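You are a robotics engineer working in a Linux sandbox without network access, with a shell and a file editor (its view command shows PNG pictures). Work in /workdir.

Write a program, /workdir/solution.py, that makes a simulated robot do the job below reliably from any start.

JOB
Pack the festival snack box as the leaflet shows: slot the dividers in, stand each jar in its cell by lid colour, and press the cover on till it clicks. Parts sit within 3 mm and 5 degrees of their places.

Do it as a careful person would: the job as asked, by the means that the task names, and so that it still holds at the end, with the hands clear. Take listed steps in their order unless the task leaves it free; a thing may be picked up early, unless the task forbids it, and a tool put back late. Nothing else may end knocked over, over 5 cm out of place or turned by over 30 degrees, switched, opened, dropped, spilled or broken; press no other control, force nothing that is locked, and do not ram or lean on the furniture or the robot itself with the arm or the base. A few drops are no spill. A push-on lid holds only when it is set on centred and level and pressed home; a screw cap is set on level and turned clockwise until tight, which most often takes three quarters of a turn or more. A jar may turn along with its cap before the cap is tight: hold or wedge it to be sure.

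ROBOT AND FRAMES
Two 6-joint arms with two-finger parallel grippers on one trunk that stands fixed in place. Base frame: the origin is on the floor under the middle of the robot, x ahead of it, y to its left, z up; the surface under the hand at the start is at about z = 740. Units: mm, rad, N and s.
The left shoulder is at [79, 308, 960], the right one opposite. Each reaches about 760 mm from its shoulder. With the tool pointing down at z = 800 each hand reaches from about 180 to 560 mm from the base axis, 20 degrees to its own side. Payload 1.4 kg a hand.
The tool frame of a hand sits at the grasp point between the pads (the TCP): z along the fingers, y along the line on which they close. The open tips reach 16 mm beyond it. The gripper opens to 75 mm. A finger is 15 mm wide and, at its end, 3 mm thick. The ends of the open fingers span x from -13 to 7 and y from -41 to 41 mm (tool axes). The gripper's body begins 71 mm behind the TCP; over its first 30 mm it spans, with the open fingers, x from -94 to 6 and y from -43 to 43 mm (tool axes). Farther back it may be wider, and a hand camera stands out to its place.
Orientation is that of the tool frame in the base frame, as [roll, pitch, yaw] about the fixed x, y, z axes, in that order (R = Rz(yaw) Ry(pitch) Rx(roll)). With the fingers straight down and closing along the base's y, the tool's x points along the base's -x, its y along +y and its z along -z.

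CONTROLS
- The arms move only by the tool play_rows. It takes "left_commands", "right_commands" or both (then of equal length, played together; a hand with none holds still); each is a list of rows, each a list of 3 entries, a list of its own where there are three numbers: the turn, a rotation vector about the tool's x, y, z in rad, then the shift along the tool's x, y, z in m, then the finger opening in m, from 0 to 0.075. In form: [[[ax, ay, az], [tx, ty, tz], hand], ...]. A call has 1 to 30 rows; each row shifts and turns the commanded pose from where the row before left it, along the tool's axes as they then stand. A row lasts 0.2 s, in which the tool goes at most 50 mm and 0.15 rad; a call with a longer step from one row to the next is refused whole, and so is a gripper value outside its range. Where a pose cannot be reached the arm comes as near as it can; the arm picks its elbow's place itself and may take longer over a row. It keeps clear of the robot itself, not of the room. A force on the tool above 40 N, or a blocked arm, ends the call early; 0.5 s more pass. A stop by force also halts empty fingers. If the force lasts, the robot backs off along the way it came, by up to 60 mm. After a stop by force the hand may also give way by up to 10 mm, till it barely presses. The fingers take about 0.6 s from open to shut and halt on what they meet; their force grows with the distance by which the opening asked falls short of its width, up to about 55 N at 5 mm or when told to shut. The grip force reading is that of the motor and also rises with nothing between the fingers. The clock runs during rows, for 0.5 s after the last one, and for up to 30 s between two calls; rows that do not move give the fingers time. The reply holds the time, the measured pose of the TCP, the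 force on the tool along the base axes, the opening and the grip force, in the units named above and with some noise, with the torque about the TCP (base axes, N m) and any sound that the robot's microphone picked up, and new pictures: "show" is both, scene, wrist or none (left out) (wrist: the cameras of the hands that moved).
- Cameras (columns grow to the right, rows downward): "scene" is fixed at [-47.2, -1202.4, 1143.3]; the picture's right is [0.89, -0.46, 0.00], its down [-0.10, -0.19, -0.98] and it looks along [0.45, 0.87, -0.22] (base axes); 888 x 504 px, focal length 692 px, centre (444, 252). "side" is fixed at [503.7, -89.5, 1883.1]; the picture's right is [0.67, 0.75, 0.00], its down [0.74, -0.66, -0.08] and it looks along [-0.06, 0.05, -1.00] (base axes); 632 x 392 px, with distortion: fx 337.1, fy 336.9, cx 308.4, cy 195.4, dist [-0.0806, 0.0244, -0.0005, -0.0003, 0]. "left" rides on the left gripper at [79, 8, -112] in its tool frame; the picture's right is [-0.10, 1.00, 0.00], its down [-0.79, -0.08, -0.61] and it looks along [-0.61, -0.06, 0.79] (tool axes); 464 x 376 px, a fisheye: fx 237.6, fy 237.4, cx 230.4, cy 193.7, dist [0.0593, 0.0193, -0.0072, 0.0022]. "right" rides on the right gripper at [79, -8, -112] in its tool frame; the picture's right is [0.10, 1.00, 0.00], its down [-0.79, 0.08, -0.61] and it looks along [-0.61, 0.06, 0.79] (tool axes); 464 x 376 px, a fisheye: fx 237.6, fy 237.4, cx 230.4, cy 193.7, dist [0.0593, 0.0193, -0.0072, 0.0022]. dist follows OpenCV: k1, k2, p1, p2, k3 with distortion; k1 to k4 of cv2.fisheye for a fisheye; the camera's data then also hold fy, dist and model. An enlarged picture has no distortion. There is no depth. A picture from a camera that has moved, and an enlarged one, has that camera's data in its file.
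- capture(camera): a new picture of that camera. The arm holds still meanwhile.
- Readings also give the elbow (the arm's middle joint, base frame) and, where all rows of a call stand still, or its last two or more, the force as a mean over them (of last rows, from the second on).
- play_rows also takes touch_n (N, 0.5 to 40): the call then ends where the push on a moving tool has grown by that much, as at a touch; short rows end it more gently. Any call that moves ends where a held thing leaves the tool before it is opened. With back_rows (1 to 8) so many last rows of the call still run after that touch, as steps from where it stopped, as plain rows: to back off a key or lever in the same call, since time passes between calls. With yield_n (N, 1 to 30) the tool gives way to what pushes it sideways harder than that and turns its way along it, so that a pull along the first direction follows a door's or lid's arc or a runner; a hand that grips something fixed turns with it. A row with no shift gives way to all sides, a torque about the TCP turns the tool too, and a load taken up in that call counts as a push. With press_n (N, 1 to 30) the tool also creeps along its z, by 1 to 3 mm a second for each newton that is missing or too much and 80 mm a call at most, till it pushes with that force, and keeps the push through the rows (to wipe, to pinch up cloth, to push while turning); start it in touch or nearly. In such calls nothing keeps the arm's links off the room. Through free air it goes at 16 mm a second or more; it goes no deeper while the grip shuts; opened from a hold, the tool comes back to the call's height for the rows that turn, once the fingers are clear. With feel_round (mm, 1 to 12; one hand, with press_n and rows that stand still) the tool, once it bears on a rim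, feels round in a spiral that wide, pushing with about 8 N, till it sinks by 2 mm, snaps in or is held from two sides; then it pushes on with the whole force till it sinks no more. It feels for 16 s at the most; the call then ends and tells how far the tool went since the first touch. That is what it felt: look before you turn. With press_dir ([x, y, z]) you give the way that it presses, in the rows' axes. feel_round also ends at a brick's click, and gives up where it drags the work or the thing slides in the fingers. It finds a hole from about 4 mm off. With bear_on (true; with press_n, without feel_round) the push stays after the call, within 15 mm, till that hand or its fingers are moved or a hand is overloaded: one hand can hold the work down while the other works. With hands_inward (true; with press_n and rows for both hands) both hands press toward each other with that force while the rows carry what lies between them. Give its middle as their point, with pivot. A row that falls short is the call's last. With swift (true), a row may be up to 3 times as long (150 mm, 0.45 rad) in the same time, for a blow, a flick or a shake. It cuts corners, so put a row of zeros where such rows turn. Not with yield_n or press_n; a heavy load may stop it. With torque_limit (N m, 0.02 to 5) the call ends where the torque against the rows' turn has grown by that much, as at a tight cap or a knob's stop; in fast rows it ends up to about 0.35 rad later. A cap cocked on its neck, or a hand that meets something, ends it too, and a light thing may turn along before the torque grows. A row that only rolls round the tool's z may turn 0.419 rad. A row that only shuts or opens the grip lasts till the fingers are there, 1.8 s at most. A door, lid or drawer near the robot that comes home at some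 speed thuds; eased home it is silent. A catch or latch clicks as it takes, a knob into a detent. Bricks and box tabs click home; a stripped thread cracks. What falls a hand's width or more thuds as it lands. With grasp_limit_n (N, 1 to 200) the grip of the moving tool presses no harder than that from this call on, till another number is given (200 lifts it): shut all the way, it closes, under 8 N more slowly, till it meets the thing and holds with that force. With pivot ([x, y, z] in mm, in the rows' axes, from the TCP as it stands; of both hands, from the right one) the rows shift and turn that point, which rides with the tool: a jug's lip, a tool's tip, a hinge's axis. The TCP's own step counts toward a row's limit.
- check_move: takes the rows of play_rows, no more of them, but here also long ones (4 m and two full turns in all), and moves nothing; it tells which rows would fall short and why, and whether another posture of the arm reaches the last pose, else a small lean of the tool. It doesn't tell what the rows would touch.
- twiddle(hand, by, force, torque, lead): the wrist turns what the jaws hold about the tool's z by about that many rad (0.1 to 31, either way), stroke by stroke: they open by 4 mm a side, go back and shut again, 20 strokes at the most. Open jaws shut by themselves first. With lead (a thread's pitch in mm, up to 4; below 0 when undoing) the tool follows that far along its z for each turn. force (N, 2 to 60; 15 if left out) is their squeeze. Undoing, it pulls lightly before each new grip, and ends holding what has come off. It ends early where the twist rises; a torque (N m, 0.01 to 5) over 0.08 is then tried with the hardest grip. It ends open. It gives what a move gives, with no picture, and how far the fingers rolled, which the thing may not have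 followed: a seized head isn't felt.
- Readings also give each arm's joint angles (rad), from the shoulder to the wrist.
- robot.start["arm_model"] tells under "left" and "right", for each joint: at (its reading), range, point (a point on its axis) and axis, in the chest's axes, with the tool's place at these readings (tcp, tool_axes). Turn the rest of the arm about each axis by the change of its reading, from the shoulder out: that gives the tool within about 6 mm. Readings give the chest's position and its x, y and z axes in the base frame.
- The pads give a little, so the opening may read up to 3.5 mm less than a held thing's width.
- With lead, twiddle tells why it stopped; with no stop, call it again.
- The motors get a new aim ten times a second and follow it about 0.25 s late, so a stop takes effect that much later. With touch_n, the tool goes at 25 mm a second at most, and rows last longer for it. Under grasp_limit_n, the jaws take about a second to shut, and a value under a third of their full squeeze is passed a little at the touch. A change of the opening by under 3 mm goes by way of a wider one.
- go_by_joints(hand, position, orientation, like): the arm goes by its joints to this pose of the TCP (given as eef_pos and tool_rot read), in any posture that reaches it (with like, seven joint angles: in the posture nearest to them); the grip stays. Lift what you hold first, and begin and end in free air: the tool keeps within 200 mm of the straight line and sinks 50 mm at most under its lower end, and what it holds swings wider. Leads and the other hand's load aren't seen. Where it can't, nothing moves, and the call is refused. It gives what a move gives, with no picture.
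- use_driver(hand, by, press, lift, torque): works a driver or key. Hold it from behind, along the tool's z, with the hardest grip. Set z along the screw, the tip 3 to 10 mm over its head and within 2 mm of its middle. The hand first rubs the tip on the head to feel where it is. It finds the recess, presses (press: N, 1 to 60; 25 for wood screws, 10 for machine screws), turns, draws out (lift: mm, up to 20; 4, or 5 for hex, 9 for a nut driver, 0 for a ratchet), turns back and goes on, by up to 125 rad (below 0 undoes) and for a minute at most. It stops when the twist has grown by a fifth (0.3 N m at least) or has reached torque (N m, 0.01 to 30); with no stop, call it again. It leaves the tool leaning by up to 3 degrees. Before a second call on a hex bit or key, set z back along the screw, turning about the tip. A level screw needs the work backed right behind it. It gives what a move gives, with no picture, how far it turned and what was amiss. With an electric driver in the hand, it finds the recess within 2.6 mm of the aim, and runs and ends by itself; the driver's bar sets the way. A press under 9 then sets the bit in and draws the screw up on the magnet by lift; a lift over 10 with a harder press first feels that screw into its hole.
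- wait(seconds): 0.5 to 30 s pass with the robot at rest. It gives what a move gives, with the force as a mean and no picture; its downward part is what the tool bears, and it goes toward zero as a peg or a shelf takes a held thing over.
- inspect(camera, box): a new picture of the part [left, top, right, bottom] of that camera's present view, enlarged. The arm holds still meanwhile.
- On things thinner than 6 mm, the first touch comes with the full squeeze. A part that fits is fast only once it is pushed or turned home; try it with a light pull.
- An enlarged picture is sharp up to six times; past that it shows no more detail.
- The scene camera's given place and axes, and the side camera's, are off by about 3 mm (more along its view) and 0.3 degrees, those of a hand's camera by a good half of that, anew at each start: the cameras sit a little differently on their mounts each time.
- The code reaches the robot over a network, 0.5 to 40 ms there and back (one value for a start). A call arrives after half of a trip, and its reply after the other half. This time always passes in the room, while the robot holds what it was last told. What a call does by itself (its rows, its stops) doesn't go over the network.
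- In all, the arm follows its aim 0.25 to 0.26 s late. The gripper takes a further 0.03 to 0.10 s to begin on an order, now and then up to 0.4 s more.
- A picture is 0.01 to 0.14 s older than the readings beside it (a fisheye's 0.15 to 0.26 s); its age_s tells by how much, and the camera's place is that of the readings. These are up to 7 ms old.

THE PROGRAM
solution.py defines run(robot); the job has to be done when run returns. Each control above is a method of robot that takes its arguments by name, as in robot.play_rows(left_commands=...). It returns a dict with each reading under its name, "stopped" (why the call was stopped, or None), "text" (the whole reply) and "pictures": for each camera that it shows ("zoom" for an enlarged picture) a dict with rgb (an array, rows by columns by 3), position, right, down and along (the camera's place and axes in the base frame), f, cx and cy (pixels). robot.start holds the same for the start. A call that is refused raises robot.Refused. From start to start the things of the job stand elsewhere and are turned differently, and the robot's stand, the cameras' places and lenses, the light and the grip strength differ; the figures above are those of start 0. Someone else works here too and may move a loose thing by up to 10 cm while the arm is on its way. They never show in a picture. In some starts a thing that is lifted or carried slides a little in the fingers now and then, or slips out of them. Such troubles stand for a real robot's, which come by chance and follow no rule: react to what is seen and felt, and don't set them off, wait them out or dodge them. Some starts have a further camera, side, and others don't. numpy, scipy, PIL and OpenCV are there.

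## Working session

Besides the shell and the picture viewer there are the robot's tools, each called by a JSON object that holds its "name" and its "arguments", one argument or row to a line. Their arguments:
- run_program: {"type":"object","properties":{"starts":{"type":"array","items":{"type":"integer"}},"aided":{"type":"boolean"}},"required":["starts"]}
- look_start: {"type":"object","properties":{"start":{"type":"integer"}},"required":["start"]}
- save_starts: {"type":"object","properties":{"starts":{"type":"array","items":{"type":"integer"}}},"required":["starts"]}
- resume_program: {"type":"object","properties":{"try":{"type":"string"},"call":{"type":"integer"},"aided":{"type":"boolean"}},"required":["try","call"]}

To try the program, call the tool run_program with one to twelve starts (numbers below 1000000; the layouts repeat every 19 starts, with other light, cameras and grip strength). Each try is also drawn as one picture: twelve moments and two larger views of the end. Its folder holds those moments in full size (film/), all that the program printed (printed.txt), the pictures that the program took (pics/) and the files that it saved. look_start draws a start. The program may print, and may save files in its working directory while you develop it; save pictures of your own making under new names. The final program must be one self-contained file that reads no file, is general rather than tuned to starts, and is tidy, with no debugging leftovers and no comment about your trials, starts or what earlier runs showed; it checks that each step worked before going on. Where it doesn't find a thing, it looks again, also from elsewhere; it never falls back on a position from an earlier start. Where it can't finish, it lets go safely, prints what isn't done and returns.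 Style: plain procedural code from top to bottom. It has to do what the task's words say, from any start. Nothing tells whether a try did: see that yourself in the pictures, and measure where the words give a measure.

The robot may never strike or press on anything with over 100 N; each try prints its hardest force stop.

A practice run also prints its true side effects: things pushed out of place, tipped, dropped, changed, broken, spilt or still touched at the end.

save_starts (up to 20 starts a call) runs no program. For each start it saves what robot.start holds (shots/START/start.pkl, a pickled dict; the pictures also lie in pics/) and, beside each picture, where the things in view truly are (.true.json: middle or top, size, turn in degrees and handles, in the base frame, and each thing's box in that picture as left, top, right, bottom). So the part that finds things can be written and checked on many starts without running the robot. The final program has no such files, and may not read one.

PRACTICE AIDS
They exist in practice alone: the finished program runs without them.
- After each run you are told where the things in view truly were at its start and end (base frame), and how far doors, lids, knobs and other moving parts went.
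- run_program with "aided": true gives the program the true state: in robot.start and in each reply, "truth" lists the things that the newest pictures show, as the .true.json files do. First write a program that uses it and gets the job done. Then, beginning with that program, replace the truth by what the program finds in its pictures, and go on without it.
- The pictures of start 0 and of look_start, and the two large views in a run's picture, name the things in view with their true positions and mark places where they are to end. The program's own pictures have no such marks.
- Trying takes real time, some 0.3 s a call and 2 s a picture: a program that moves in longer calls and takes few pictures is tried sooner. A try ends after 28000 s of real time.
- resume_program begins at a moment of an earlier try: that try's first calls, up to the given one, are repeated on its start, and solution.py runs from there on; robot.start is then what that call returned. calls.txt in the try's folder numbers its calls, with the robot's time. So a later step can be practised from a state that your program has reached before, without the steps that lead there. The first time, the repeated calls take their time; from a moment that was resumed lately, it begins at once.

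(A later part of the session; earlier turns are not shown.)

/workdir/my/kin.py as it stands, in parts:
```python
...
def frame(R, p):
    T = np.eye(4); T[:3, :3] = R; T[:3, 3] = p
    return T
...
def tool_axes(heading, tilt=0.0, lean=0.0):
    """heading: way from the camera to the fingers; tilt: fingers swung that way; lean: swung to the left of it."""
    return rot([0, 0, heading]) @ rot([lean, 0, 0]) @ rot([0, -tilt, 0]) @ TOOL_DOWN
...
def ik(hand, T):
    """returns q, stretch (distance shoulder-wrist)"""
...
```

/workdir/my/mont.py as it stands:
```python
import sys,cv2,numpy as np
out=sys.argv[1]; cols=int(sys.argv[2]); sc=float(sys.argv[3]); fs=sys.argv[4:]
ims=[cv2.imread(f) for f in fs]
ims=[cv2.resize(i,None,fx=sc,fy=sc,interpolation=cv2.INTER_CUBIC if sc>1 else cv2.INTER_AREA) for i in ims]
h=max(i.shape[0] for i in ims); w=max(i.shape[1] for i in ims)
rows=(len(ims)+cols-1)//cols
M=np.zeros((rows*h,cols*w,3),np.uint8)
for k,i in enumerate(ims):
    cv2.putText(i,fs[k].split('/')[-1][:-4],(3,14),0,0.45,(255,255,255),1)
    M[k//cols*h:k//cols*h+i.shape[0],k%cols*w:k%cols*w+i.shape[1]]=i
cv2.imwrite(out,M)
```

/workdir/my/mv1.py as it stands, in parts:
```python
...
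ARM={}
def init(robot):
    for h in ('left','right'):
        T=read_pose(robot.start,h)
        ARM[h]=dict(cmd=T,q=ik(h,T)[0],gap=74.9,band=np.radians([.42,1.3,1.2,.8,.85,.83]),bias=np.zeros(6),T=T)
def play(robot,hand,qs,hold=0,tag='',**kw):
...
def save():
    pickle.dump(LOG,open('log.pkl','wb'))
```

```bash
cd /workdir && cat my/vis.py && cat my/mv1.py && cat my/dbg.py && cat my/e6.py
```

```text
import itertools
import cv2
from scipy.ndimage import maximum_filter1d, gaussian_filter1d, correlate1d
from scipy.spatial import ConvexHull

def shift(x=0.0, y=0.0, z=0.0, yaw=0.0):
    return frame(rot([0, 0, yaw]), [x, y, z])
def apply(T, P):
    return np.asarray(P, float) @ T[:3, :3].T + T[:3, 3]
def twist(v):
    return frame(rot(v[3:]), v[:3])
def untwist(T):
    return np.r_[T[:3, 3], rotvec(T[:3, :3])]
def skew(p):
    return np.array([[0, -p[2], p[1]], [p[2], 0, -p[0]], [-p[1], p[0], 0]])
def adjoint(T):
    R = T[:3, :3]
    return np.block([[R, skew(T[:3, 3]) @ R], [np.zeros((3, 3)), R]])

# material: usual value, lowest and highest of (log R/G, log G/B)
PAINT = {
    'board':  ((0.03, 0.12), (-0.2, -0.2), (0.3, 0.5)),
    'ivory':  ((0.05, 0.2), (-0.15, -0.15), (0.3, 0.8)),
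    'maroon': ((0.95, 0.15), (0.35, -0.4), (2.6, 1.2)),
    'gold':   ((0.25, 1.0), (-0.05, 0.3), (0.55, 2.5)),
    'orange': ((0.7, 1.0), (0.3, 0.3), (1.2, 2.5)),
    'red':    ((1.2, 0.0), (0.25, -0.4), (2.8, 0.5)),
    'green':  ((-0.9, 0.55), (-2.8, 0.05), (-0.15, 1.6)),
    'blue':   ((-0.6, -0.8), (-2.0, -2.0), (0.0, -0.15)),
    'yellow': ((0.2, 1.4), (-0.05, 0.35), (0.5, 3.0)),
    'snack':  ((0.3, 0.35), (-0.3, -0.3), (1.0, 1.5)),
    'hand':   ((0.05, 0.05), (-0.3, -0.3), (0.5, 0.8)),
}
PAINTS = list(PAINT)
USUAL, LOWEST, HIGHEST = (np.array([PAINT[p][k] for p in PAINTS]) for k in range(3))

def solid(points, paint, traced=True, spacing=4.0):
    points = np.array(points, float)
    hull = ConvexHull(points)
    planes = hull.equations[np.unique(hull.equations.round(4) + 0.0, axis=0, return_index=True)[1]]
    marks = []
    for i, near in enumerate(hull.neighbors if traced else []):
        for k, j in enumerate(near):
            if i < j and hull.equations[i, :3] @ hull.equations[j, :3] < 0.9999:
                a, b = points[np.delete(hull.simplices[i], k)]
                length = np.linalg.norm(b - a)
                count = int(length / spacing + 0.7)
                for t in (np.arange(count) + 0.5) / max(count, 1):
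                    marks.append(np.r_[a + t * (b - a), (b - a) / length, hull.equations[i, :3], hull.equations[j, :3]])
    return dict(points=points, planes=planes, paint=PAINTS.index(paint), marks=np.reshape(marks, (-1, 12)),
                middle=points.mean(0), radius=np.linalg.norm(points - points.mean(0), axis=1).max())
def corners(xs, ys, zs):
    return np.array(list(itertools.product(xs, ys, zs)), float)
def rings(*sizes, sides=32):
    a = np.arange(sides) * 2 * np.pi / sides
    return np.vstack([np.c_[r * np.cos(a), r * np.sin(a), np.full(sides, z)] for r, z in sizes])

def box_solids(hx=89.5, hy=118.5, wall=2.5, floor=3.6, top=32.8, rib=4.85, deep=5.5):
    out = [solid(corners((-hx, hx), (-hy, hy), (0, floor)), 'gold', False)]
    for s in (-1, 1):
        out.append(solid(corners((s * hx, s * (hx - wall)), (-hy, hy), (floor, top)), 'maroon'))
        out.append(solid(corners((-hx, hx), (s * hy, s * (hy - wall)), (floor, top)), 'maroon'))
        out.append(solid(corners((s * hx, s * (hx + 10)), (-58, 58), (0, 6.5)), 'snack', False))
        out.append(solid(corners((-50, 50), (s * hy, s * (hy + 10)), (0, 6.5)), 'snack', False))
        for side in (-1, 1):
            outline = [(side * u, z) for u, z in ((1.8, floor), (rib, floor), (rib, top), (4.2, top), (1.8, top - 4))]
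            for at in (-58, 0, 58):
                out.append(solid([(s * (hx - wall - d), at + u, z) for u, z in outline for d in (0, deep)], 'gold'))
            for at in (-29, 29):
                out.append(solid([(at + u, s * (hy - wall - d), z) for u, z in outline for d in (0, deep)], 'gold'))
    return out

def hand_solids(gap):
    out = [solid(corners((-94, 8), (-55, 55), (-110, -68)), 'hand', False)]
    for s in (-1, 1):
        g = gap / 2
        out.append(solid(np.vstack([corners((-5, 8), (s * (g - 2), s * (g + 5)), (18,)), corners((-70, 8), (s * (g - 1), s * (g + 32)), (-70,))]), 'hand', False))
    return out

def picture(p):
    rgb = p['rgb'].astype(np.float32)
    return dict(rgb=rgb, f=p['f'], centre=np.array([p['cx'] - 0.5, p['cy'] - 0.5]),
                read=frame(Rotation.from_matrix(np.c_[p['right'], p['down'], p['along']]).as_matrix(), p['position']))
def project(pic, P):
    return P[..., :2] / np.maximum(P[..., 2:], 1e-3) * pic['f'] + pic['centre']
def sample(image, uv):
    uv = uv.astype(np.float32)
    return cv2.remap(image, uv[..., 0], uv[..., 1], cv2.INTER_LINEAR, borderMode=cv2.BORDER_REPLICATE)
def tint(rgb):
    v = np.log(rgb + 8.0)
    return np.stack([v[..., 0] - v[..., 1], v[..., 1] - v[..., 2]], -1)

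def cast(pic, scene, uv):
    """For each pixel: the paint, the number of the solid and the depth at which its ray first meets the scene."""
    rays = np.c_[(uv - pic['centre']) / pic['f'], np.ones(len(uv))]
    unit = rays / np.linalg.norm(rays, axis=1, keepdims=True)
    depth, paint, owner = np.full(len(uv), 1e6), np.zeros(len(uv), int), np.full(len(uv), -1)
    number = -1
    for T, solids in scene:
        eye = inv(T)[:3, 3]
        for s in solids:
            number += 1
            c = apply(T, s['middle'])
            near = np.flatnonzero(c @ c - (unit @ c) ** 2 < s['radius'] ** 2)
            slope = rays[near] @ T[:3, :3] @ s['planes'][:, :3].T + 1e-12
            t = -(s['planes'][:, :3] @ eye + s['planes'][:, 3]) / slope
            enter = np.where(slope < 0, t, -1e9).max(1)
            hit = (enter < np.where(slope > 0, t, 1e9).min(1)) & (enter > 0) & (enter < depth[near])
            depth[near[hit]], paint[near[hit]], owner[near[hit]] = enter[hit], s['paint'], number
    return paint, owner, depth

def outline(pic, T, solids, others):
    """Visible outline points of the solids at T (camera frame), with the paints on their two sides."""
    eye = inv(T)[:3, 3]
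    marks = np.vstack([np.c_[s['marks'], np.full((len(s['marks']), 2), (i, s['paint']))] for i, s in enumerate(solids)])
    view = marks[:, :3] - eye
    rim = np.sum(view * marks[:, 6:9], 1) * np.sum(view * marks[:, 9:12], 1) < 0
    P = apply(T, marks[:, :3])
    uv = project(pic, P)
    keep = rim & (P[:, 2] > 20) & np.all((uv > 4) & (uv < np.array(pic['rgb'].shape[1::-1]) - 5), 1)
    marks, view, P, uv = marks[keep], view[keep], P[keep], uv[keep]
    plane = np.cross(view, marks[:, 3:6])
    plane *= np.sign(np.sum(plane * (marks[:, 6:9] + marks[:, 9:12]), 1))[:, None]
    normal = (plane @ T[:3, :3].T)[:, :2]
    normal /= np.linalg.norm(normal, axis=1, keepdims=True) + 1e-9
    paint, owner, depth = (a.reshape(4, -1) for a in cast(pic, [(T, solids)] + others, np.vstack([uv + k * normal for k in (-2.0, -0.2, 0.5, 2.5)])))
    keep = (owner[1] == marks[:, 12]) & (paint[0] == paint[1]) & (paint[2] == paint[3]) & (paint[1] != paint[2]) & (paint[2] != PAINTS.index('hand'))
    return marks[keep, :3], uv[keep], normal[keep], paint[1, keep], paint[2, keep]

def edge_scores(pic, uv, normal, inner, outer, reach):
    """How well each place along the normals looks like the step from the inner paint to the outer, and where exactly it lies."""
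    steps = np.arange(-reach - 3, reach + 4)
    line = uv[:, None] + steps[:, None] * normal[:, None]
    along = normal[:, None, ::-1] * [1, -1]
    rgb = np.mean([sample(pic['rgb'], line + k * along) for k in (-1.5, -0.5, 0.5, 1.5)], 0)
    a, b = (rgb[:, 1:-5] + rgb[:, 2:-4]) / 2, (rgb[:, 4:-2] + rgb[:, 5:-1]) / 2
    ta, tb = tint(a), tint(b)
    way = (USUAL[inner] - USUAL[outer]) * [1, 0.6]
    way /= np.linalg.norm(way, axis=1, keepdims=True) + 1e-9
    step = np.sum((ta - tb) * way[:, None], 2)
    bright = np.log((a.sum(2) + 24) / (b.sum(2) + 24))
    pale = (inner == PAINTS.index('ivory')) & (outer == PAINTS.index('board'))
    step[pale] = np.abs(bright[pale])
    dark = inner == PAINTS.index('hand')
    step[dark] = -bright[dark] / 2
    odd = np.maximum(np.maximum(LOWEST[inner][:, None] - ta, ta - HIGHEST[inner][:, None]), 0).sum(2)
    score = np.tanh(np.maximum(step - 0.04, 0) / 0.2) * np.exp(-(odd / 0.15) ** 2)
    slope = np.linalg.norm(rgb[:, 2:] - rgb[:, :-2], axis=2)
    slope = correlate1d(slope, [0.2, 0.6, 0.2], axis=1)
    before, here, after = slope[:, 1:-3], slope[:, 2:-2], slope[:, 3:-1]
    peak = (here >= before) & (here > after)
    exact = steps[3:-3] + np.where(peak, 0.5 * (before - after) / np.minimum(before - 2 * here + after, -1e-6), 0)
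    return score * peak, exact

def fit(pic, T, solids, others, spread, search=True):
    """Moves the solids from T (camera frame) onto their outline. spread: 6 x n, one sigma each, in their own frame."""
    rng = np.random.default_rng(0)
    n = spread.shape[1]
    z, found = np.zeros(n), dict(T=T, z=np.zeros(n), info=np.zeros((n, n)), share=0.0, count=0)
    for scale in ((1.0, 0.3, 0, 0) if search else (0, 0)):
        now = T @ twist(spread @ z)
        X, uv, normal, inner, outer = outline(pic, now, solids, others)
        if len(X) < 8:
            return found
        J = np.stack([np.sum((project(pic, apply(T @ twist(spread @ (z + 0.01 * e)), X)) - uv) * normal, 1) / 0.01 for e in np.eye(n)], 1)
        sway = np.median(np.linalg.norm(J, axis=1))
        reach = int(np.clip(3 * sway * scale + 3, 6, 90))
        score, exact = edge_scores(pic, uv, normal, inner, outer, reach)
        rows = np.arange(len(X))
        dz = np.zeros(n)
        if scale:
            cloud = rng.normal(size=(1500, n)) * 1.3 * scale
            few = rows[::len(X) // 250 + 1]
            for blur in np.geomspace(max(0.35 * sway * scale, 1.2), 1.0, 6):
                width = int(2 * blur) + 1
                padded = np.pad(score[few], ((0, 0), (width + 1, width + 1)))
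                soft = np.max([np.roll(padded, k, 1) * np.exp(-0.5 * (k / blur) ** 2) for k in range(-width, width + 1)], 0)
                at = np.clip(np.rint(cloud @ J[few].T).astype(int) + reach + width + 1, 0, soft.shape[1] - 1)
                merit = soft[np.arange(len(few)), at].mean(1) - 0.004 * np.sum((z + cloud) ** 2, 1)
                best = cloud[np.argsort(-merit)[:60]]
                pick = rng.integers(60, size=(3, 900))
                cloud = np.vstack([best, best[pick[0] // 3] + 0.5 * (best[pick[1]] - best[pick[2]])])
            dz = best[0]
        noise = 0.5 ** 2 * max(1.0, len(X) / 25)
        for slack in (3.0, 2.0, 1.5, 1.2, 1.0):
            miss = exact - (J @ dz)[:, None]
            k = np.argmax(score * np.exp(-0.5 * (miss / (1.5 * slack)) ** 2), 1)
            weight = score[rows, k] / (1 + (miss[rows, k] / slack) ** 2) ** 2
            info = J.T @ (J * weight[:, None]) / noise
            dz = np.linalg.solve(info + np.eye(n), J.T @ (weight * exact[rows, k]) / noise - z)
        z = z + dz
    good = (score[rows, k] > 0.2) & (np.abs(exact[rows, k] - J @ dz) < 1.5)
    return dict(T=T @ twist(spread @ z), z=z, info=info, share=good.mean(), count=int(good.sum()),
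                dbg=(uv + normal * (J @ dz)[:, None], good, X, exact[rows, k] - J @ dz, inner, outer, normal))
import pickle,time
np.set_printoptions(precision=2,suppress=True,linewidth=200)
LOG=[]
ARM={}
def init(robot):
    for h in ('left','right'):
        T=read_pose(robot.start,h)
        ARM[h]=dict(cmd=T,q=ik(h,T)[0],gap=74.9,band=np.radians([.42,1.3,1.2,.8,.85,.83]),bias=np.zeros(6),T=T)
def play(robot,hand,qs,hold=0,tag='',**kw):
    a=ARM[hand];rows=[]
    for q in qs:
        D=inv(a['cmd'])@fk(hand,q);rv=rotvec(D[:3,:3])
        n=int(max(1,np.ceil(np.linalg.norm(D[:3,3])/48),np.ceil(np.linalg.norm(rv)/.145)));P=np.eye(4)
        for i in range(1,n+1):
            N=frame(rot(rv*i/n),D[:3,3]*i/n);S=inv(P)@N;P=N
            rows.append([rotvec(S[:3,:3]).tolist(),(S[:3,3]/1000).tolist(),a['gap']/1000])
        a['cmd']=fk(hand,q)
    rows+=[[[0,0,0],[0,0,0],a['gap']/1000]]*hold
    for i in range(0,len(rows),30):
        r=robot.play_rows(**{hand+'_commands':rows[i:i+30]},**kw)
        if r['stopped']: print('STOP',r['stopped'],r[hand+'_eef_pos'],r[hand+'_force']);break
    q0=a['q']
    a['q']=fused(r,hand);a['T']=fk(hand,a['q'])
    LOG.append(dict(kind='move',hand=hand,qc=qs[-1],q=a['q'],q0=q0,r={k:v for k,v in r.items() if k not in('pictures','truth')},tag=tag))
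    return r
def go(robot,hand,T,step=25,tries=4,tag=''):
    a=ARM[hand];A=a['T'];D=inv(A)@T;rv=rotvec(D[:3,:3])
    n=int(max(2,np.ceil(1.5*np.linalg.norm(D[:3,3])/step),np.ceil(1.5*np.linalg.norm(rv)/.13)))
    s=np.linspace(0,1,n+1);s=s*s*(3-2*s)
    Q=np.array([ik(hand,A@frame(rot(rv*t),D[:3,3]*t))[0] for t in s])
    r=play(robot,hand,Q[1:]+np.sign(np.diff(Q,axis=0))*a['band']+a['bias'],hold=1,tag='go')
    for k in range(tries+1):
        e=Q[-1]-a['q']
        print(tag,hand,k,r['clock'],'err',a['T'][:3,3]-T[:3,3],'e',np.degrees(e),'lead',np.degrees(LOG[-1]['qc']-a['q']),round(ik(hand,T)[1]))
        if k==tries: break
        lead=LOG[-1]['qc']-a['q']-a['bias']
        need=np.abs(e)>np.radians([.04,.04,.05,.08,.1,.12])
        push=np.where(np.sign(lead)==np.sign(e),np.maximum(np.abs(lead),.8*a['band']),.8*a['band'])
        r=play(robot,hand,[Q[-1]+a['bias']+need*np.sign(e)*push],hold=1,tag='fix')
    return r
def zoom(robot,cam,box,tag=''):
    r=robot.inspect(camera=cam,box=[int(b) for b in box])
    LOG.append(dict(kind='pic',cam=cam,pic=r['pictures']['zoom'],truth=r.get('truth'),tag=tag,q=ARM[cam]['q'].copy() if cam in ARM else None))
    return r['pictures']['zoom']
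def fixed_zoom(robot,cam,P,half,tag=''):
    c=robot.start['pictures'][cam]; d=np.array(P)-c['position']; z=d@c['along']
    x,y=d@c['right']/z,d@c['down']/z
    k=1+c['dist'][0]*(x*x+y*y) if 'dist' in c else 1
    u,v=c['cx']+c['f']*x*k,c['cy']+c['f']*y*k; h=half*c['f']/z
    H,W=c['rgb'].shape[:2]
    return zoom(robot,cam,[max(0,u-h),max(0,v-h*.6),min(W,u+h),min(H,v+h*.6)],tag)
def save():
    pickle.dump(LOG,open('log.pkl','wb'))
import sys,pickle,time,glob
exec(open('/workdir/my/kin.py').read()); exec(open('/workdir/my/vis.py').read())
np.set_printoptions(precision=2,suppress=True,linewidth=180)
def draw(pic,*fits,txt=''):
    im=np.ascontiguousarray(pic['rgb'][:,:,::-1].astype(np.uint8))
    for r in fits:
        if 'dbg' not in r: continue
        for p,g in zip(*r['dbg'][:2]): cv2.circle(im,tuple(np.rint(p*16).astype(int)),14,(255,255,0) if g else (255,0,255),-1,cv2.LINE_AA,4)
    cv2.putText(im,txt,(3,455),0,.5,(255,255,255),1)
    return im
def mont(ims,cols=4,out='/workdir/my/a.png',sc=1):
    ims=list(ims)
    while len(ims)%cols: ims.append(ims[0]*0)
    M=np.vstack([np.hstack(ims[i:i+cols]) for i in range(0,len(ims),cols)])
    cv2.imwrite(out,cv2.resize(M,None,fx=sc,fy=sc,interpolation=cv2.INTER_AREA))
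import re
def probe(robot,h,tag):
    a=ARM[h];out=[]
    for P in ([900,-150,900],[520,50,100],[520,50,1600],[900,600,900],[100,-600,900]):
        d=(inv(a['cmd'])@np.r_[P,1])[:3]/1000
        t=robot.check_move(left_commands=[[rotvec(a['cmd'][:3,:3].T@tool_axes(-.5,.4)).tolist(),d.tolist(),.07]])['text']
        out.append(re.findall(r'short by ([\d.]+)',t))
    print(tag,out)
def run(robot):
    init(robot)
    L=[t['centre'] for t in robot.start['truth'] if t['name']=='long divider']
    B=np.array([min(l[0] for l in L)+175,L[0][1],752.])
    h='left';a=ARM[h]
    T=frame(tool_axes(-.5,.4),B+[0,0,100])
    go(robot,h,T,tries=0);probe(robot,h,'first')
    q0=ik(h,T)[0];b=np.radians([.4,1.55,1.05,.9,.8,.83]);bias=np.radians([0,-.3,-.3,0,0,0])
    rng=np.random.default_rng(1)
    alt=lambda a,b,n:np.linspace(a,b,n)*(-1)**np.arange(n)
    for name,amps,m in (('d1',alt(1.7,.9,8),[0,0,0,1,1,1]),('d2',alt(2.2,1.0,12),[0,0,0,1,1,1]),('d3',alt(2.2,1.0,12),[1,0,0,1,1,1])):
        for i in range(14):
            m=np.array(m)
            q=np.where(m,q0+rng.uniform(-1,1,6)*b*.5,a['q'])
            play(robot,h,[a['q']+bias]+[q+bias+s*b*m for s in amps]+[q+bias],tag=name);LOG[-1]['want']=q
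            if i%7==6: probe(robot,h,name+str(np.degrees(a['q']-q)))
    T=a['cmd']
    r=robot.go_by_joints(hand=h,position=T[:3,3].tolist(),orientation=Rotation.from_matrix(T[:3,:3]).as_euler('xyz').tolist())
    probe(robot,h,'gbj')
    a['gap']=0;go(robot,h,frame(tool_axes(-.5,.4),B+[0,0,45]),tries=0);probe(robot,h,'low')
    T=a['cmd']
    r=play(robot,h,[ik(h,frame(T[:3,:3],T[:3,3]-[0,0,4*k]))[0] for k in range(1,16)],touch_n=4)
    a['cmd']=read_pose(r,h);probe(robot,h,'stop')
    r=play(robot,h,[a['q']],hold=3);print(r['left_eef_pos'],r['left_force']);probe(robot,h,'stop')
    save()
```

View /workdir/start0/pics/000_scene.png

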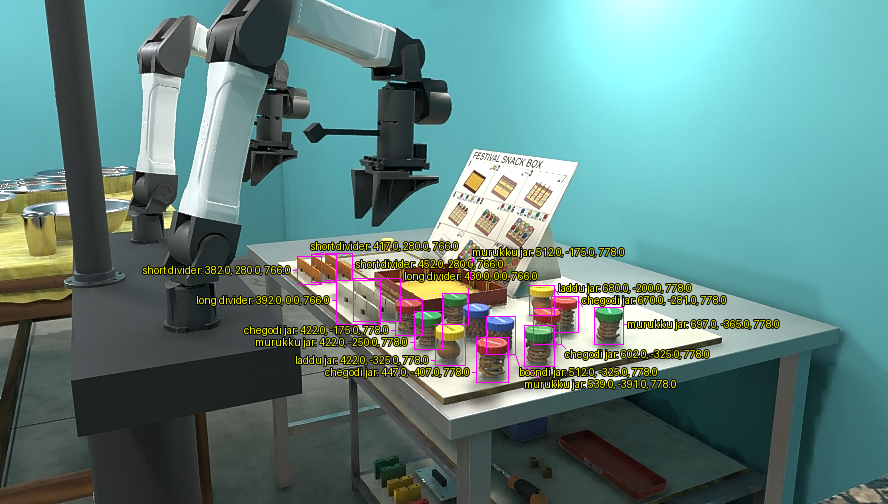

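```bash
cd /workdir && ls runs/004_start12/pics | head -80; ls runs/006_start18/pics; cat my/m11.py; cat my/m9.py; cat my/e3.py; cat my/e4.py; cat runs/008_start12/printed.txt | tail -20
```

```text
000_left.json
000_left.png
000_right.json
000_right.png
000_scene.json
000_scene.png
000_side.json
000_side.png
005_zoom.json
005_zoom.png
006_zoom.json
006_zoom.png
007_zoom.json
007_zoom.png
008_zoom.json
008_zoom.png
009_zoom.json
009_zoom.png
010_zoom.json
010_zoom.png
011_zoom.json
011_zoom.png
012_zoom.json
012_zoom.png
013_zoom.json
013_zoom.png
014_zoom.json
014_zoom.png
015_zoom.json
015_zoom.png
016_zoom.json
016_zoom.png
022_zoom.json
022_zoom.png
028_zoom.json
028_zoom.png
034_zoom.json
034_zoom.png
040_zoom.json
040_zoom.png
046_zoom.json
046_zoom.png
052_zoom.json
052_zoom.png
058_zoom.json
058_zoom.png
064_zoom.json
064_zoom.png
070_zoom.json
070_zoom.png
075_zoom.json
075_zoom.png
081_zoom.json
081_zoom.png
087_zoom.json
087_zoom.png
093_zoom.json
093_zoom.png
099_zoom.json
099_zoom.png
105_zoom.json
105_zoom.png
111_zoom.json
111_zoom.png
117_zoom.json
117_zoom.png
122_zoom.json
122_zoom.png
128_zoom.json
128_zoom.png
134_zoom.json
134_zoom.png
140_zoom.json
140_zoom.png
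146_zoom.json
146_zoom.png
154_zoom.json
154_zoom.png
160_zoom.json
160_zoom.png
000_left.json
000_left.png
000_right.json
000_right.png
000_scene.json
000_scene.png
000_side.json
000_side.png
002_zoom.json
002_zoom.png
003_zoom.json
003_zoom.png
004_zoom.json
004_zoom.png
007_zoom.json
007_zoom.png
008_zoom.json
008_zoom.png
010_zoom.json
010_zoom.png
011_zoom.json
011_zoom.png
012_zoom.json
012_zoom.png
015_zoom.json
015_zoom.png
016_zoom.json
016_zoom.png
019_zoom.json
019_zoom.png
022_zoom.json
022_zoom.png
023_zoom.json
023_zoom.png
exec(open('/workdir/my/dbg.py').read())
OUT=pickle.load(open('my/cal.pkl','rb'))
def jac(h,q):
    F=fk(h,q,True);p=F[-1][:3,3]
    return np.array([np.r_[np.cross(T[:3,:3]@a,p-T[:3,3]),T[:3,:3]@a] for T,a in zip(F,AXES)]).T,F
def grav(F):
    m=[0,0,1.5,1.0,.5,.7];t=np.zeros(6)
    P=[F[0][:3,3],F[1][:3,3],F[2][:3,3],F[3][:3,3],F[4][:3,3],apply(F[5],[0,0,-70])]
    for j in range(6):
        for k in range(j,6): t[j]+=np.cross(P[k]-F[j][:3,3],[0,0,-m[k]*.01])@(F[j][:3,:3]@AXES[j])
    return t
W=np.array([1,1,1,250,250,250])
def feats(h,o,kind):
    J,F=jac(h,o['q']);T=F[-1];R=T[:3,:3];C=[np.eye(6)[:,:3]*10,J*.03]
    if 't' in kind: C.append(np.block([[R*5,R*0],[R*0,R*.03]]))
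    if 'g' in kind: C.append(J*grav(F)*np.array([0,.003,.003,.02,.02,0]))
    if 'b' in kind: C.append(J*np.clip((o['move']['qc']-o['q'])/np.radians([.4,1.5,1,.9,.8,.8]),-1,1)*.003)
    if 'r' in kind: C.append(np.vstack([-skew(T[:3,3]-[60,SHOULDER_Y[h],960]),np.eye(3)])*.01)
    if 's' in kind: C.append(J*o['q']*.02)
    return np.hstack(C)*W[:,None]
for k,v in OUT.items():
    Y=np.array([np.r_[o['true'][:3,3]-o['tool'][:3,3],rotvec(o['true'][:3,:3]@o['tool'][:3,:3].T)]*W for o in v])
    print(k,untwist(v[0]['mount']),np.std([untwist(o['mount']) for o in v],0))
    if k[0][2]=='5':
        for o,y in list(zip(v,Y))[:20]: print(y[:3],np.degrees(y[3:]/250),np.degrees(o['move']['qc']-o['q']),np.degrees(o['q']-read_joints(o['move']['r'],'left')))
        continue
    for kind in ('','t','tg','tb','ts','tgb','tgbrs'):
        A=np.vstack([feats(k[1],o,kind) for o in v]);x=np.linalg.solve(A.T@A+.3*np.eye(A.shape[1]),A.T@Y.ravel())
        r=(Y.ravel()-A@x).reshape(-1,6)
        print('  %6s'%kind,r.std(0)[:3],np.degrees(r.std(0)[3:]/250))
        if kind=='tgb': print('        base',x[:3]*10,'off',np.degrees(x[3:9]*.03),'tool',x[9:12]*5,np.degrees(x[12:15]*.03),'\n        g',x[15:21],'b',np.degrees(x[21:27]*.003))
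exec(open('/workdir/my/dbg.py').read())
BOX=box_solids();OUT={}
for run,B in (('004_start8',shift(467,50,752)),('004_start12',shift(517,50,752)),('005_start12',shift(517,50,752))):
  L=pickle.load(open(f'runs/{run}/log.pkl','rb'));ims=[];t0=time.time()
  for m in L:
    if m['kind']=='move': last=m
    if m['kind']!='pic' or m['cam'] not in('left','right'): continue
    pic=picture(m['pic']);h=m['cam'];tool=fk(h,m['q']);C=pic['read']
    sp=adjoint(inv(B)@tool)@np.diag([7,7,7,.05,.05,.05])
    r=fit(pic,inv(C)@B,BOX,[(inv(C)@tool,hand_solids(75))],sp)
    true=B@inv(r['T'])@inv(C)@tool
    OUT.setdefault((run,h),[]).append(dict(true=true,tool=tool,q=m['q'],move=last,share=r['share'],info=r['info'],mount=inv(tool)@C,T=r['T'],dbg=r['dbg'],f=pic['f'],centre=pic['centre']))
    ims.append(draw(pic,r,txt=f"{r['share']:.2f} {r['count']}"))
  print(run,(time.time()-t0)/len(ims))
  if run=='004_start12': mont(ims[:4]+ims[-4:])
for k,v in OUT.items():
    print(k,np.array([o['share'] for o in v]))
    if k[0][2]=='4':
      for o in v[:8]: print('  ',o['true'][:3,3]-o['tool'][:3,3],np.degrees(rotvec(o['true'][:3,:3]@o['tool'][:3,:3].T)),np.degrees(o['q']).round())
pickle.dump(OUT,open('my/cal.pkl','wb'))
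def run(robot):
    init(robot)
    L=[t['centre'] for t in robot.start['truth'] if t['name']=='long divider']
    B=np.array([min(l[0] for l in L)+175,L[0][1],752.])
    h='left';a=ARM[h]
    T=frame(tool_axes(-.5,.3),B+[-20,0,100])
    go(robot,h,T,tries=0)
    q0=ik(h,T)[0];b=np.radians([.4,1.55,1.05,.9,.8,.83])
    for k,s in enumerate(np.r_[np.arange(0,20),np.arange(20,-20,-1),np.arange(-20,21)]):
        play(robot,h,[q0+b*s/8*[1,1,-1,1,1,1]],tag='tri')
        if k%4==0: zoom(robot,h,[92,30,372,310],'tri')
    rng=np.random.default_rng(1)
    for name,amps in (('d1',np.linspace(1.5,.3,12)*(-1)**np.arange(12)),('d2',np.linspace(2.2,.3,24)*(-1)**np.arange(24)),('d3',np.repeat(np.linspace(1.4,.3,12)*(-1)**np.arange(12),2)),('d4',np.linspace(2.2,.3,24)*(-1)**np.arange(24))):
        for i in range(12):
            q=q0+rng.uniform(-1,1,6)*b*.6
            sg=np.array([1,1,-1,1,1,1]) if name!='d4' else 1
            play(robot,h,[q+s*b*sg for s in amps]+[q],tag=name)
            if name=='d2': zoom(robot,h,[92,30,372,310],'d2')
    for i in range(20):
        q=q0+rng.uniform(-1,1,6)*b*.6
        c0=ik(h,a['cmd'])[0];c1=q+np.sign(q-a['q'])*b
        play(robot,h,[c0+(c1-c0)*(1-(1-t)**2) for t in np.linspace(0,1,11)[1:]],tag='ramp');LOG[-1]['want']=q
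    save()
def run(robot):
    init(robot)
    L=[t['centre'] for t in robot.start['truth'] if t['name']=='long divider']
    B=np.array([min(l[0] for l in L)+175,L[0][1],752.])
    for h,hd,tilt,p,boxes in (('left',0,.6,[-175,280,75],[[130,110,330,310],[190,150,270,230],[130,150,210,230]]),
                        ('left',0,.6,[-10,290,90],[[92,30,372,310],[190,130,270,210]]),
                        ('left',-.2,.6,[-160,30,75],[[130,110,330,310],[190,150,270,230],[260,150,340,230]]),
                        ('left',0,.6,[45,58,70],[[130,110,330,310],[190,130,270,210]]),
                        ('left',0,0,[-250,290,200],[[92,30,372,310]]),
                        ('right',.3,.6,[-160,-180,85],[[130,110,330,310],[180,110,280,210]])):
        if h=='right': go(robot,h,frame(tool_axes(hd,tilt),B+p+[0,0,60]),tries=0)
        go(robot,h,frame(tool_axes(hd,tilt),B+p),tries=0)
        for b in boxes: zoom(robot,h,b,'geo')
    save()
 left 0 4.2 err [ 1.7  -0.24  2.5 ] e [-0.13 -0.27  1.06 -0.73  0.22  0.04] lead [ 0.29  1.03 -0.14 -1.53 -0.63 -0.79] 466
first [['381.0'], ['368.0'], ['629.0'], ['502.0'], ['510.0']]
d1[ 0.04 -0.01  0.01  0.71  0.17 -0.04] [['379.0'], ['367.0'], ['624.0'], ['503.0'], ['519.0']]
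d1[ 0.14 -0.   -0.42  0.77  0.07  0.09] [['376.0'], ['366.0'], ['622.0'], ['504.0'], ['517.0']]
d2[ 0.04 -0.01 -0.01  0.43  0.21  0.08] [['370.0'], ['371.0'], ['621.0'], ['512.0'], ['528.0']]
d2[-0.08 -0.03 -1.26  0.67  0.24  0.01] [['367.0'], ['374.0'], ['620.0'], ['520.0'], ['533.0']]
d3[-0.18 -0.09  0.26  0.12  0.17  0.29] [['354.0'], ['375.0'], ['613.0'], ['529.0'], ['548.0']]
d3[-0.13  0.03  0.34 -0.29  0.19  0.24] [['356.0'], ['374.0'], ['610.0'], ['526.0'], ['545.0']]
gbj [['356.0'], ['374.0'], ['611.0'], ['526.0'], ['545.0']]
 left 0 136.0 err [-3.44  1.74 -0.36] e [-0.07  0.64 -1.22  0.3   0.24 -0.14] lead [ 0.35  1.94 -0.02 -0.5  -0.61  0.69] 454
low [['388.0'], ['363.0'], ['618.0'], ['477.0'], ['489.0']]
STOP stopped in row 9 (left hand): the force on the tool changed by as much as was asked; the commanded pose now lies on the row's line, as far along as the tool got [515.2, 50.0, 778.5] [-0.9, 0.8, 3.2]
stop [['383.0'], ['364.0'], ['615.0'], ['476.0'], ['489.0']]
[515.3, 50.2, 778.7] [-0.7, -1.1, 0.3]
stop [['383.0'], ['364.0'], ['614.0'], ['474.0'], ['489.0']]
```

```bash
cd /workdir && python3 my/mont.py my/a.png 4 1 $(ls runs/006_start18/pics/*zoom*.png | head -12)
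```

```text
(no output)
```

View /workdir/my/a.png

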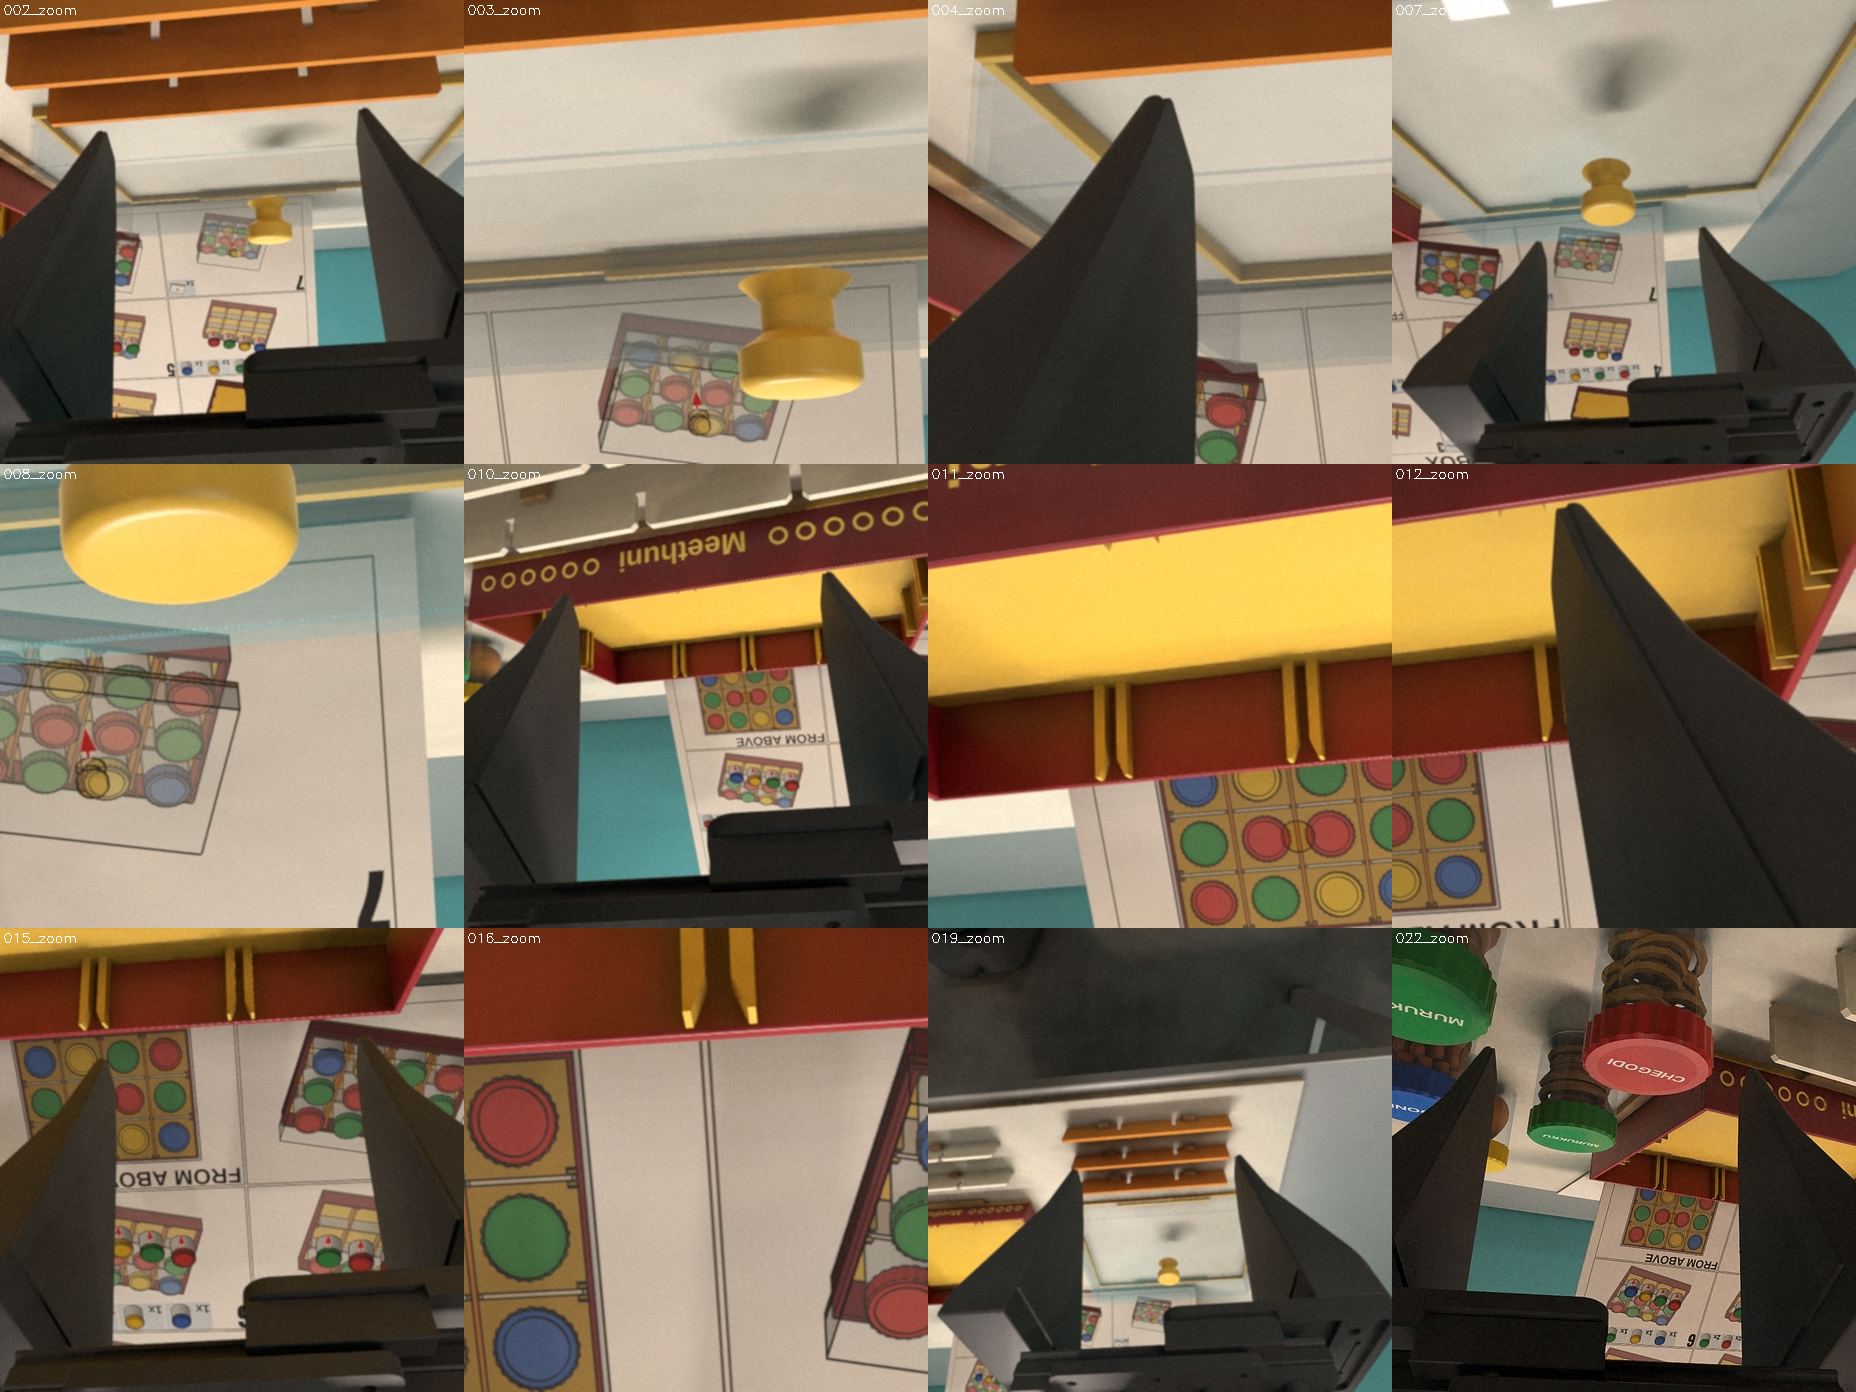

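```bash
cd /workdir && cat > my/e7.py <<'EOF'
import re
def run(robot):
    init(robot)
    h='left';a=ARM[h]
    sb=lambda rows:re.findall(r'short by ([\d.]+)',robot.check_move(left_commands=[r+[.07] for r in rows])['text'])
    Z=[0,0,0];t=[-.8,0,0];w=[0,0,1.]
    print(sb([[Z,t]]),sb([[w,t]]),sb([[Z,t],[w,Z]]),sb([[w,Z],[Z,t]]))
    probe=lambda:[sb([[Z,t]]) for t in ([-.8,0,0],[0,.9,0],[0,0,-1.],[0,0,.9])]
    b=np.radians([.4,1.55,1.05,.9,.8,.83]);alt=lambda a,b,n:np.linspace(a,b,n)*(-1)**np.arange(n)
    poses=[(330,0,0),(400,0,0),(450,0,.2),(500,-.2,.4),(560,-.6,.6),(620,-.9,.75),(450,0,.6),(330,0,0)]
    for k,(r,az,tilt) in enumerate(poses):
        T=frame(tool_axes(az,tilt),[60+r*np.cos(az),300+r*np.sin(az),900]);q0=ik(h,T)[0]
        A=ik(h,a['cmd'])[0];s=np.linspace(0,1,9)[1:];s=s*s*(3-2*s)
        play(robot,h,[A+(q0-A)*t for t in s])
        if k in(0,7): print(probe())
        for n,sg in ((4,1),(6,-1),(6,1),(16,-1),(16,1)):
            A=ik(h,a['cmd'])[0];B=q0+sg*np.radians(3)*np.array([1,1,-1,1,1,1]);s=np.linspace(0,1,n+1)[1:];s=1-(1-s)**2
            play(robot,h,[A+(B-A)*t for t in s],tag=(k,n,sg))
        if k==3:
            for i in range(8): play(robot,h,[q0+s*b for s in alt(2.2,1,24)])
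    save()
EOF
cat my/kin.py my/mv1.py my/e7.py > solution.py
```

```text
(no output)
```

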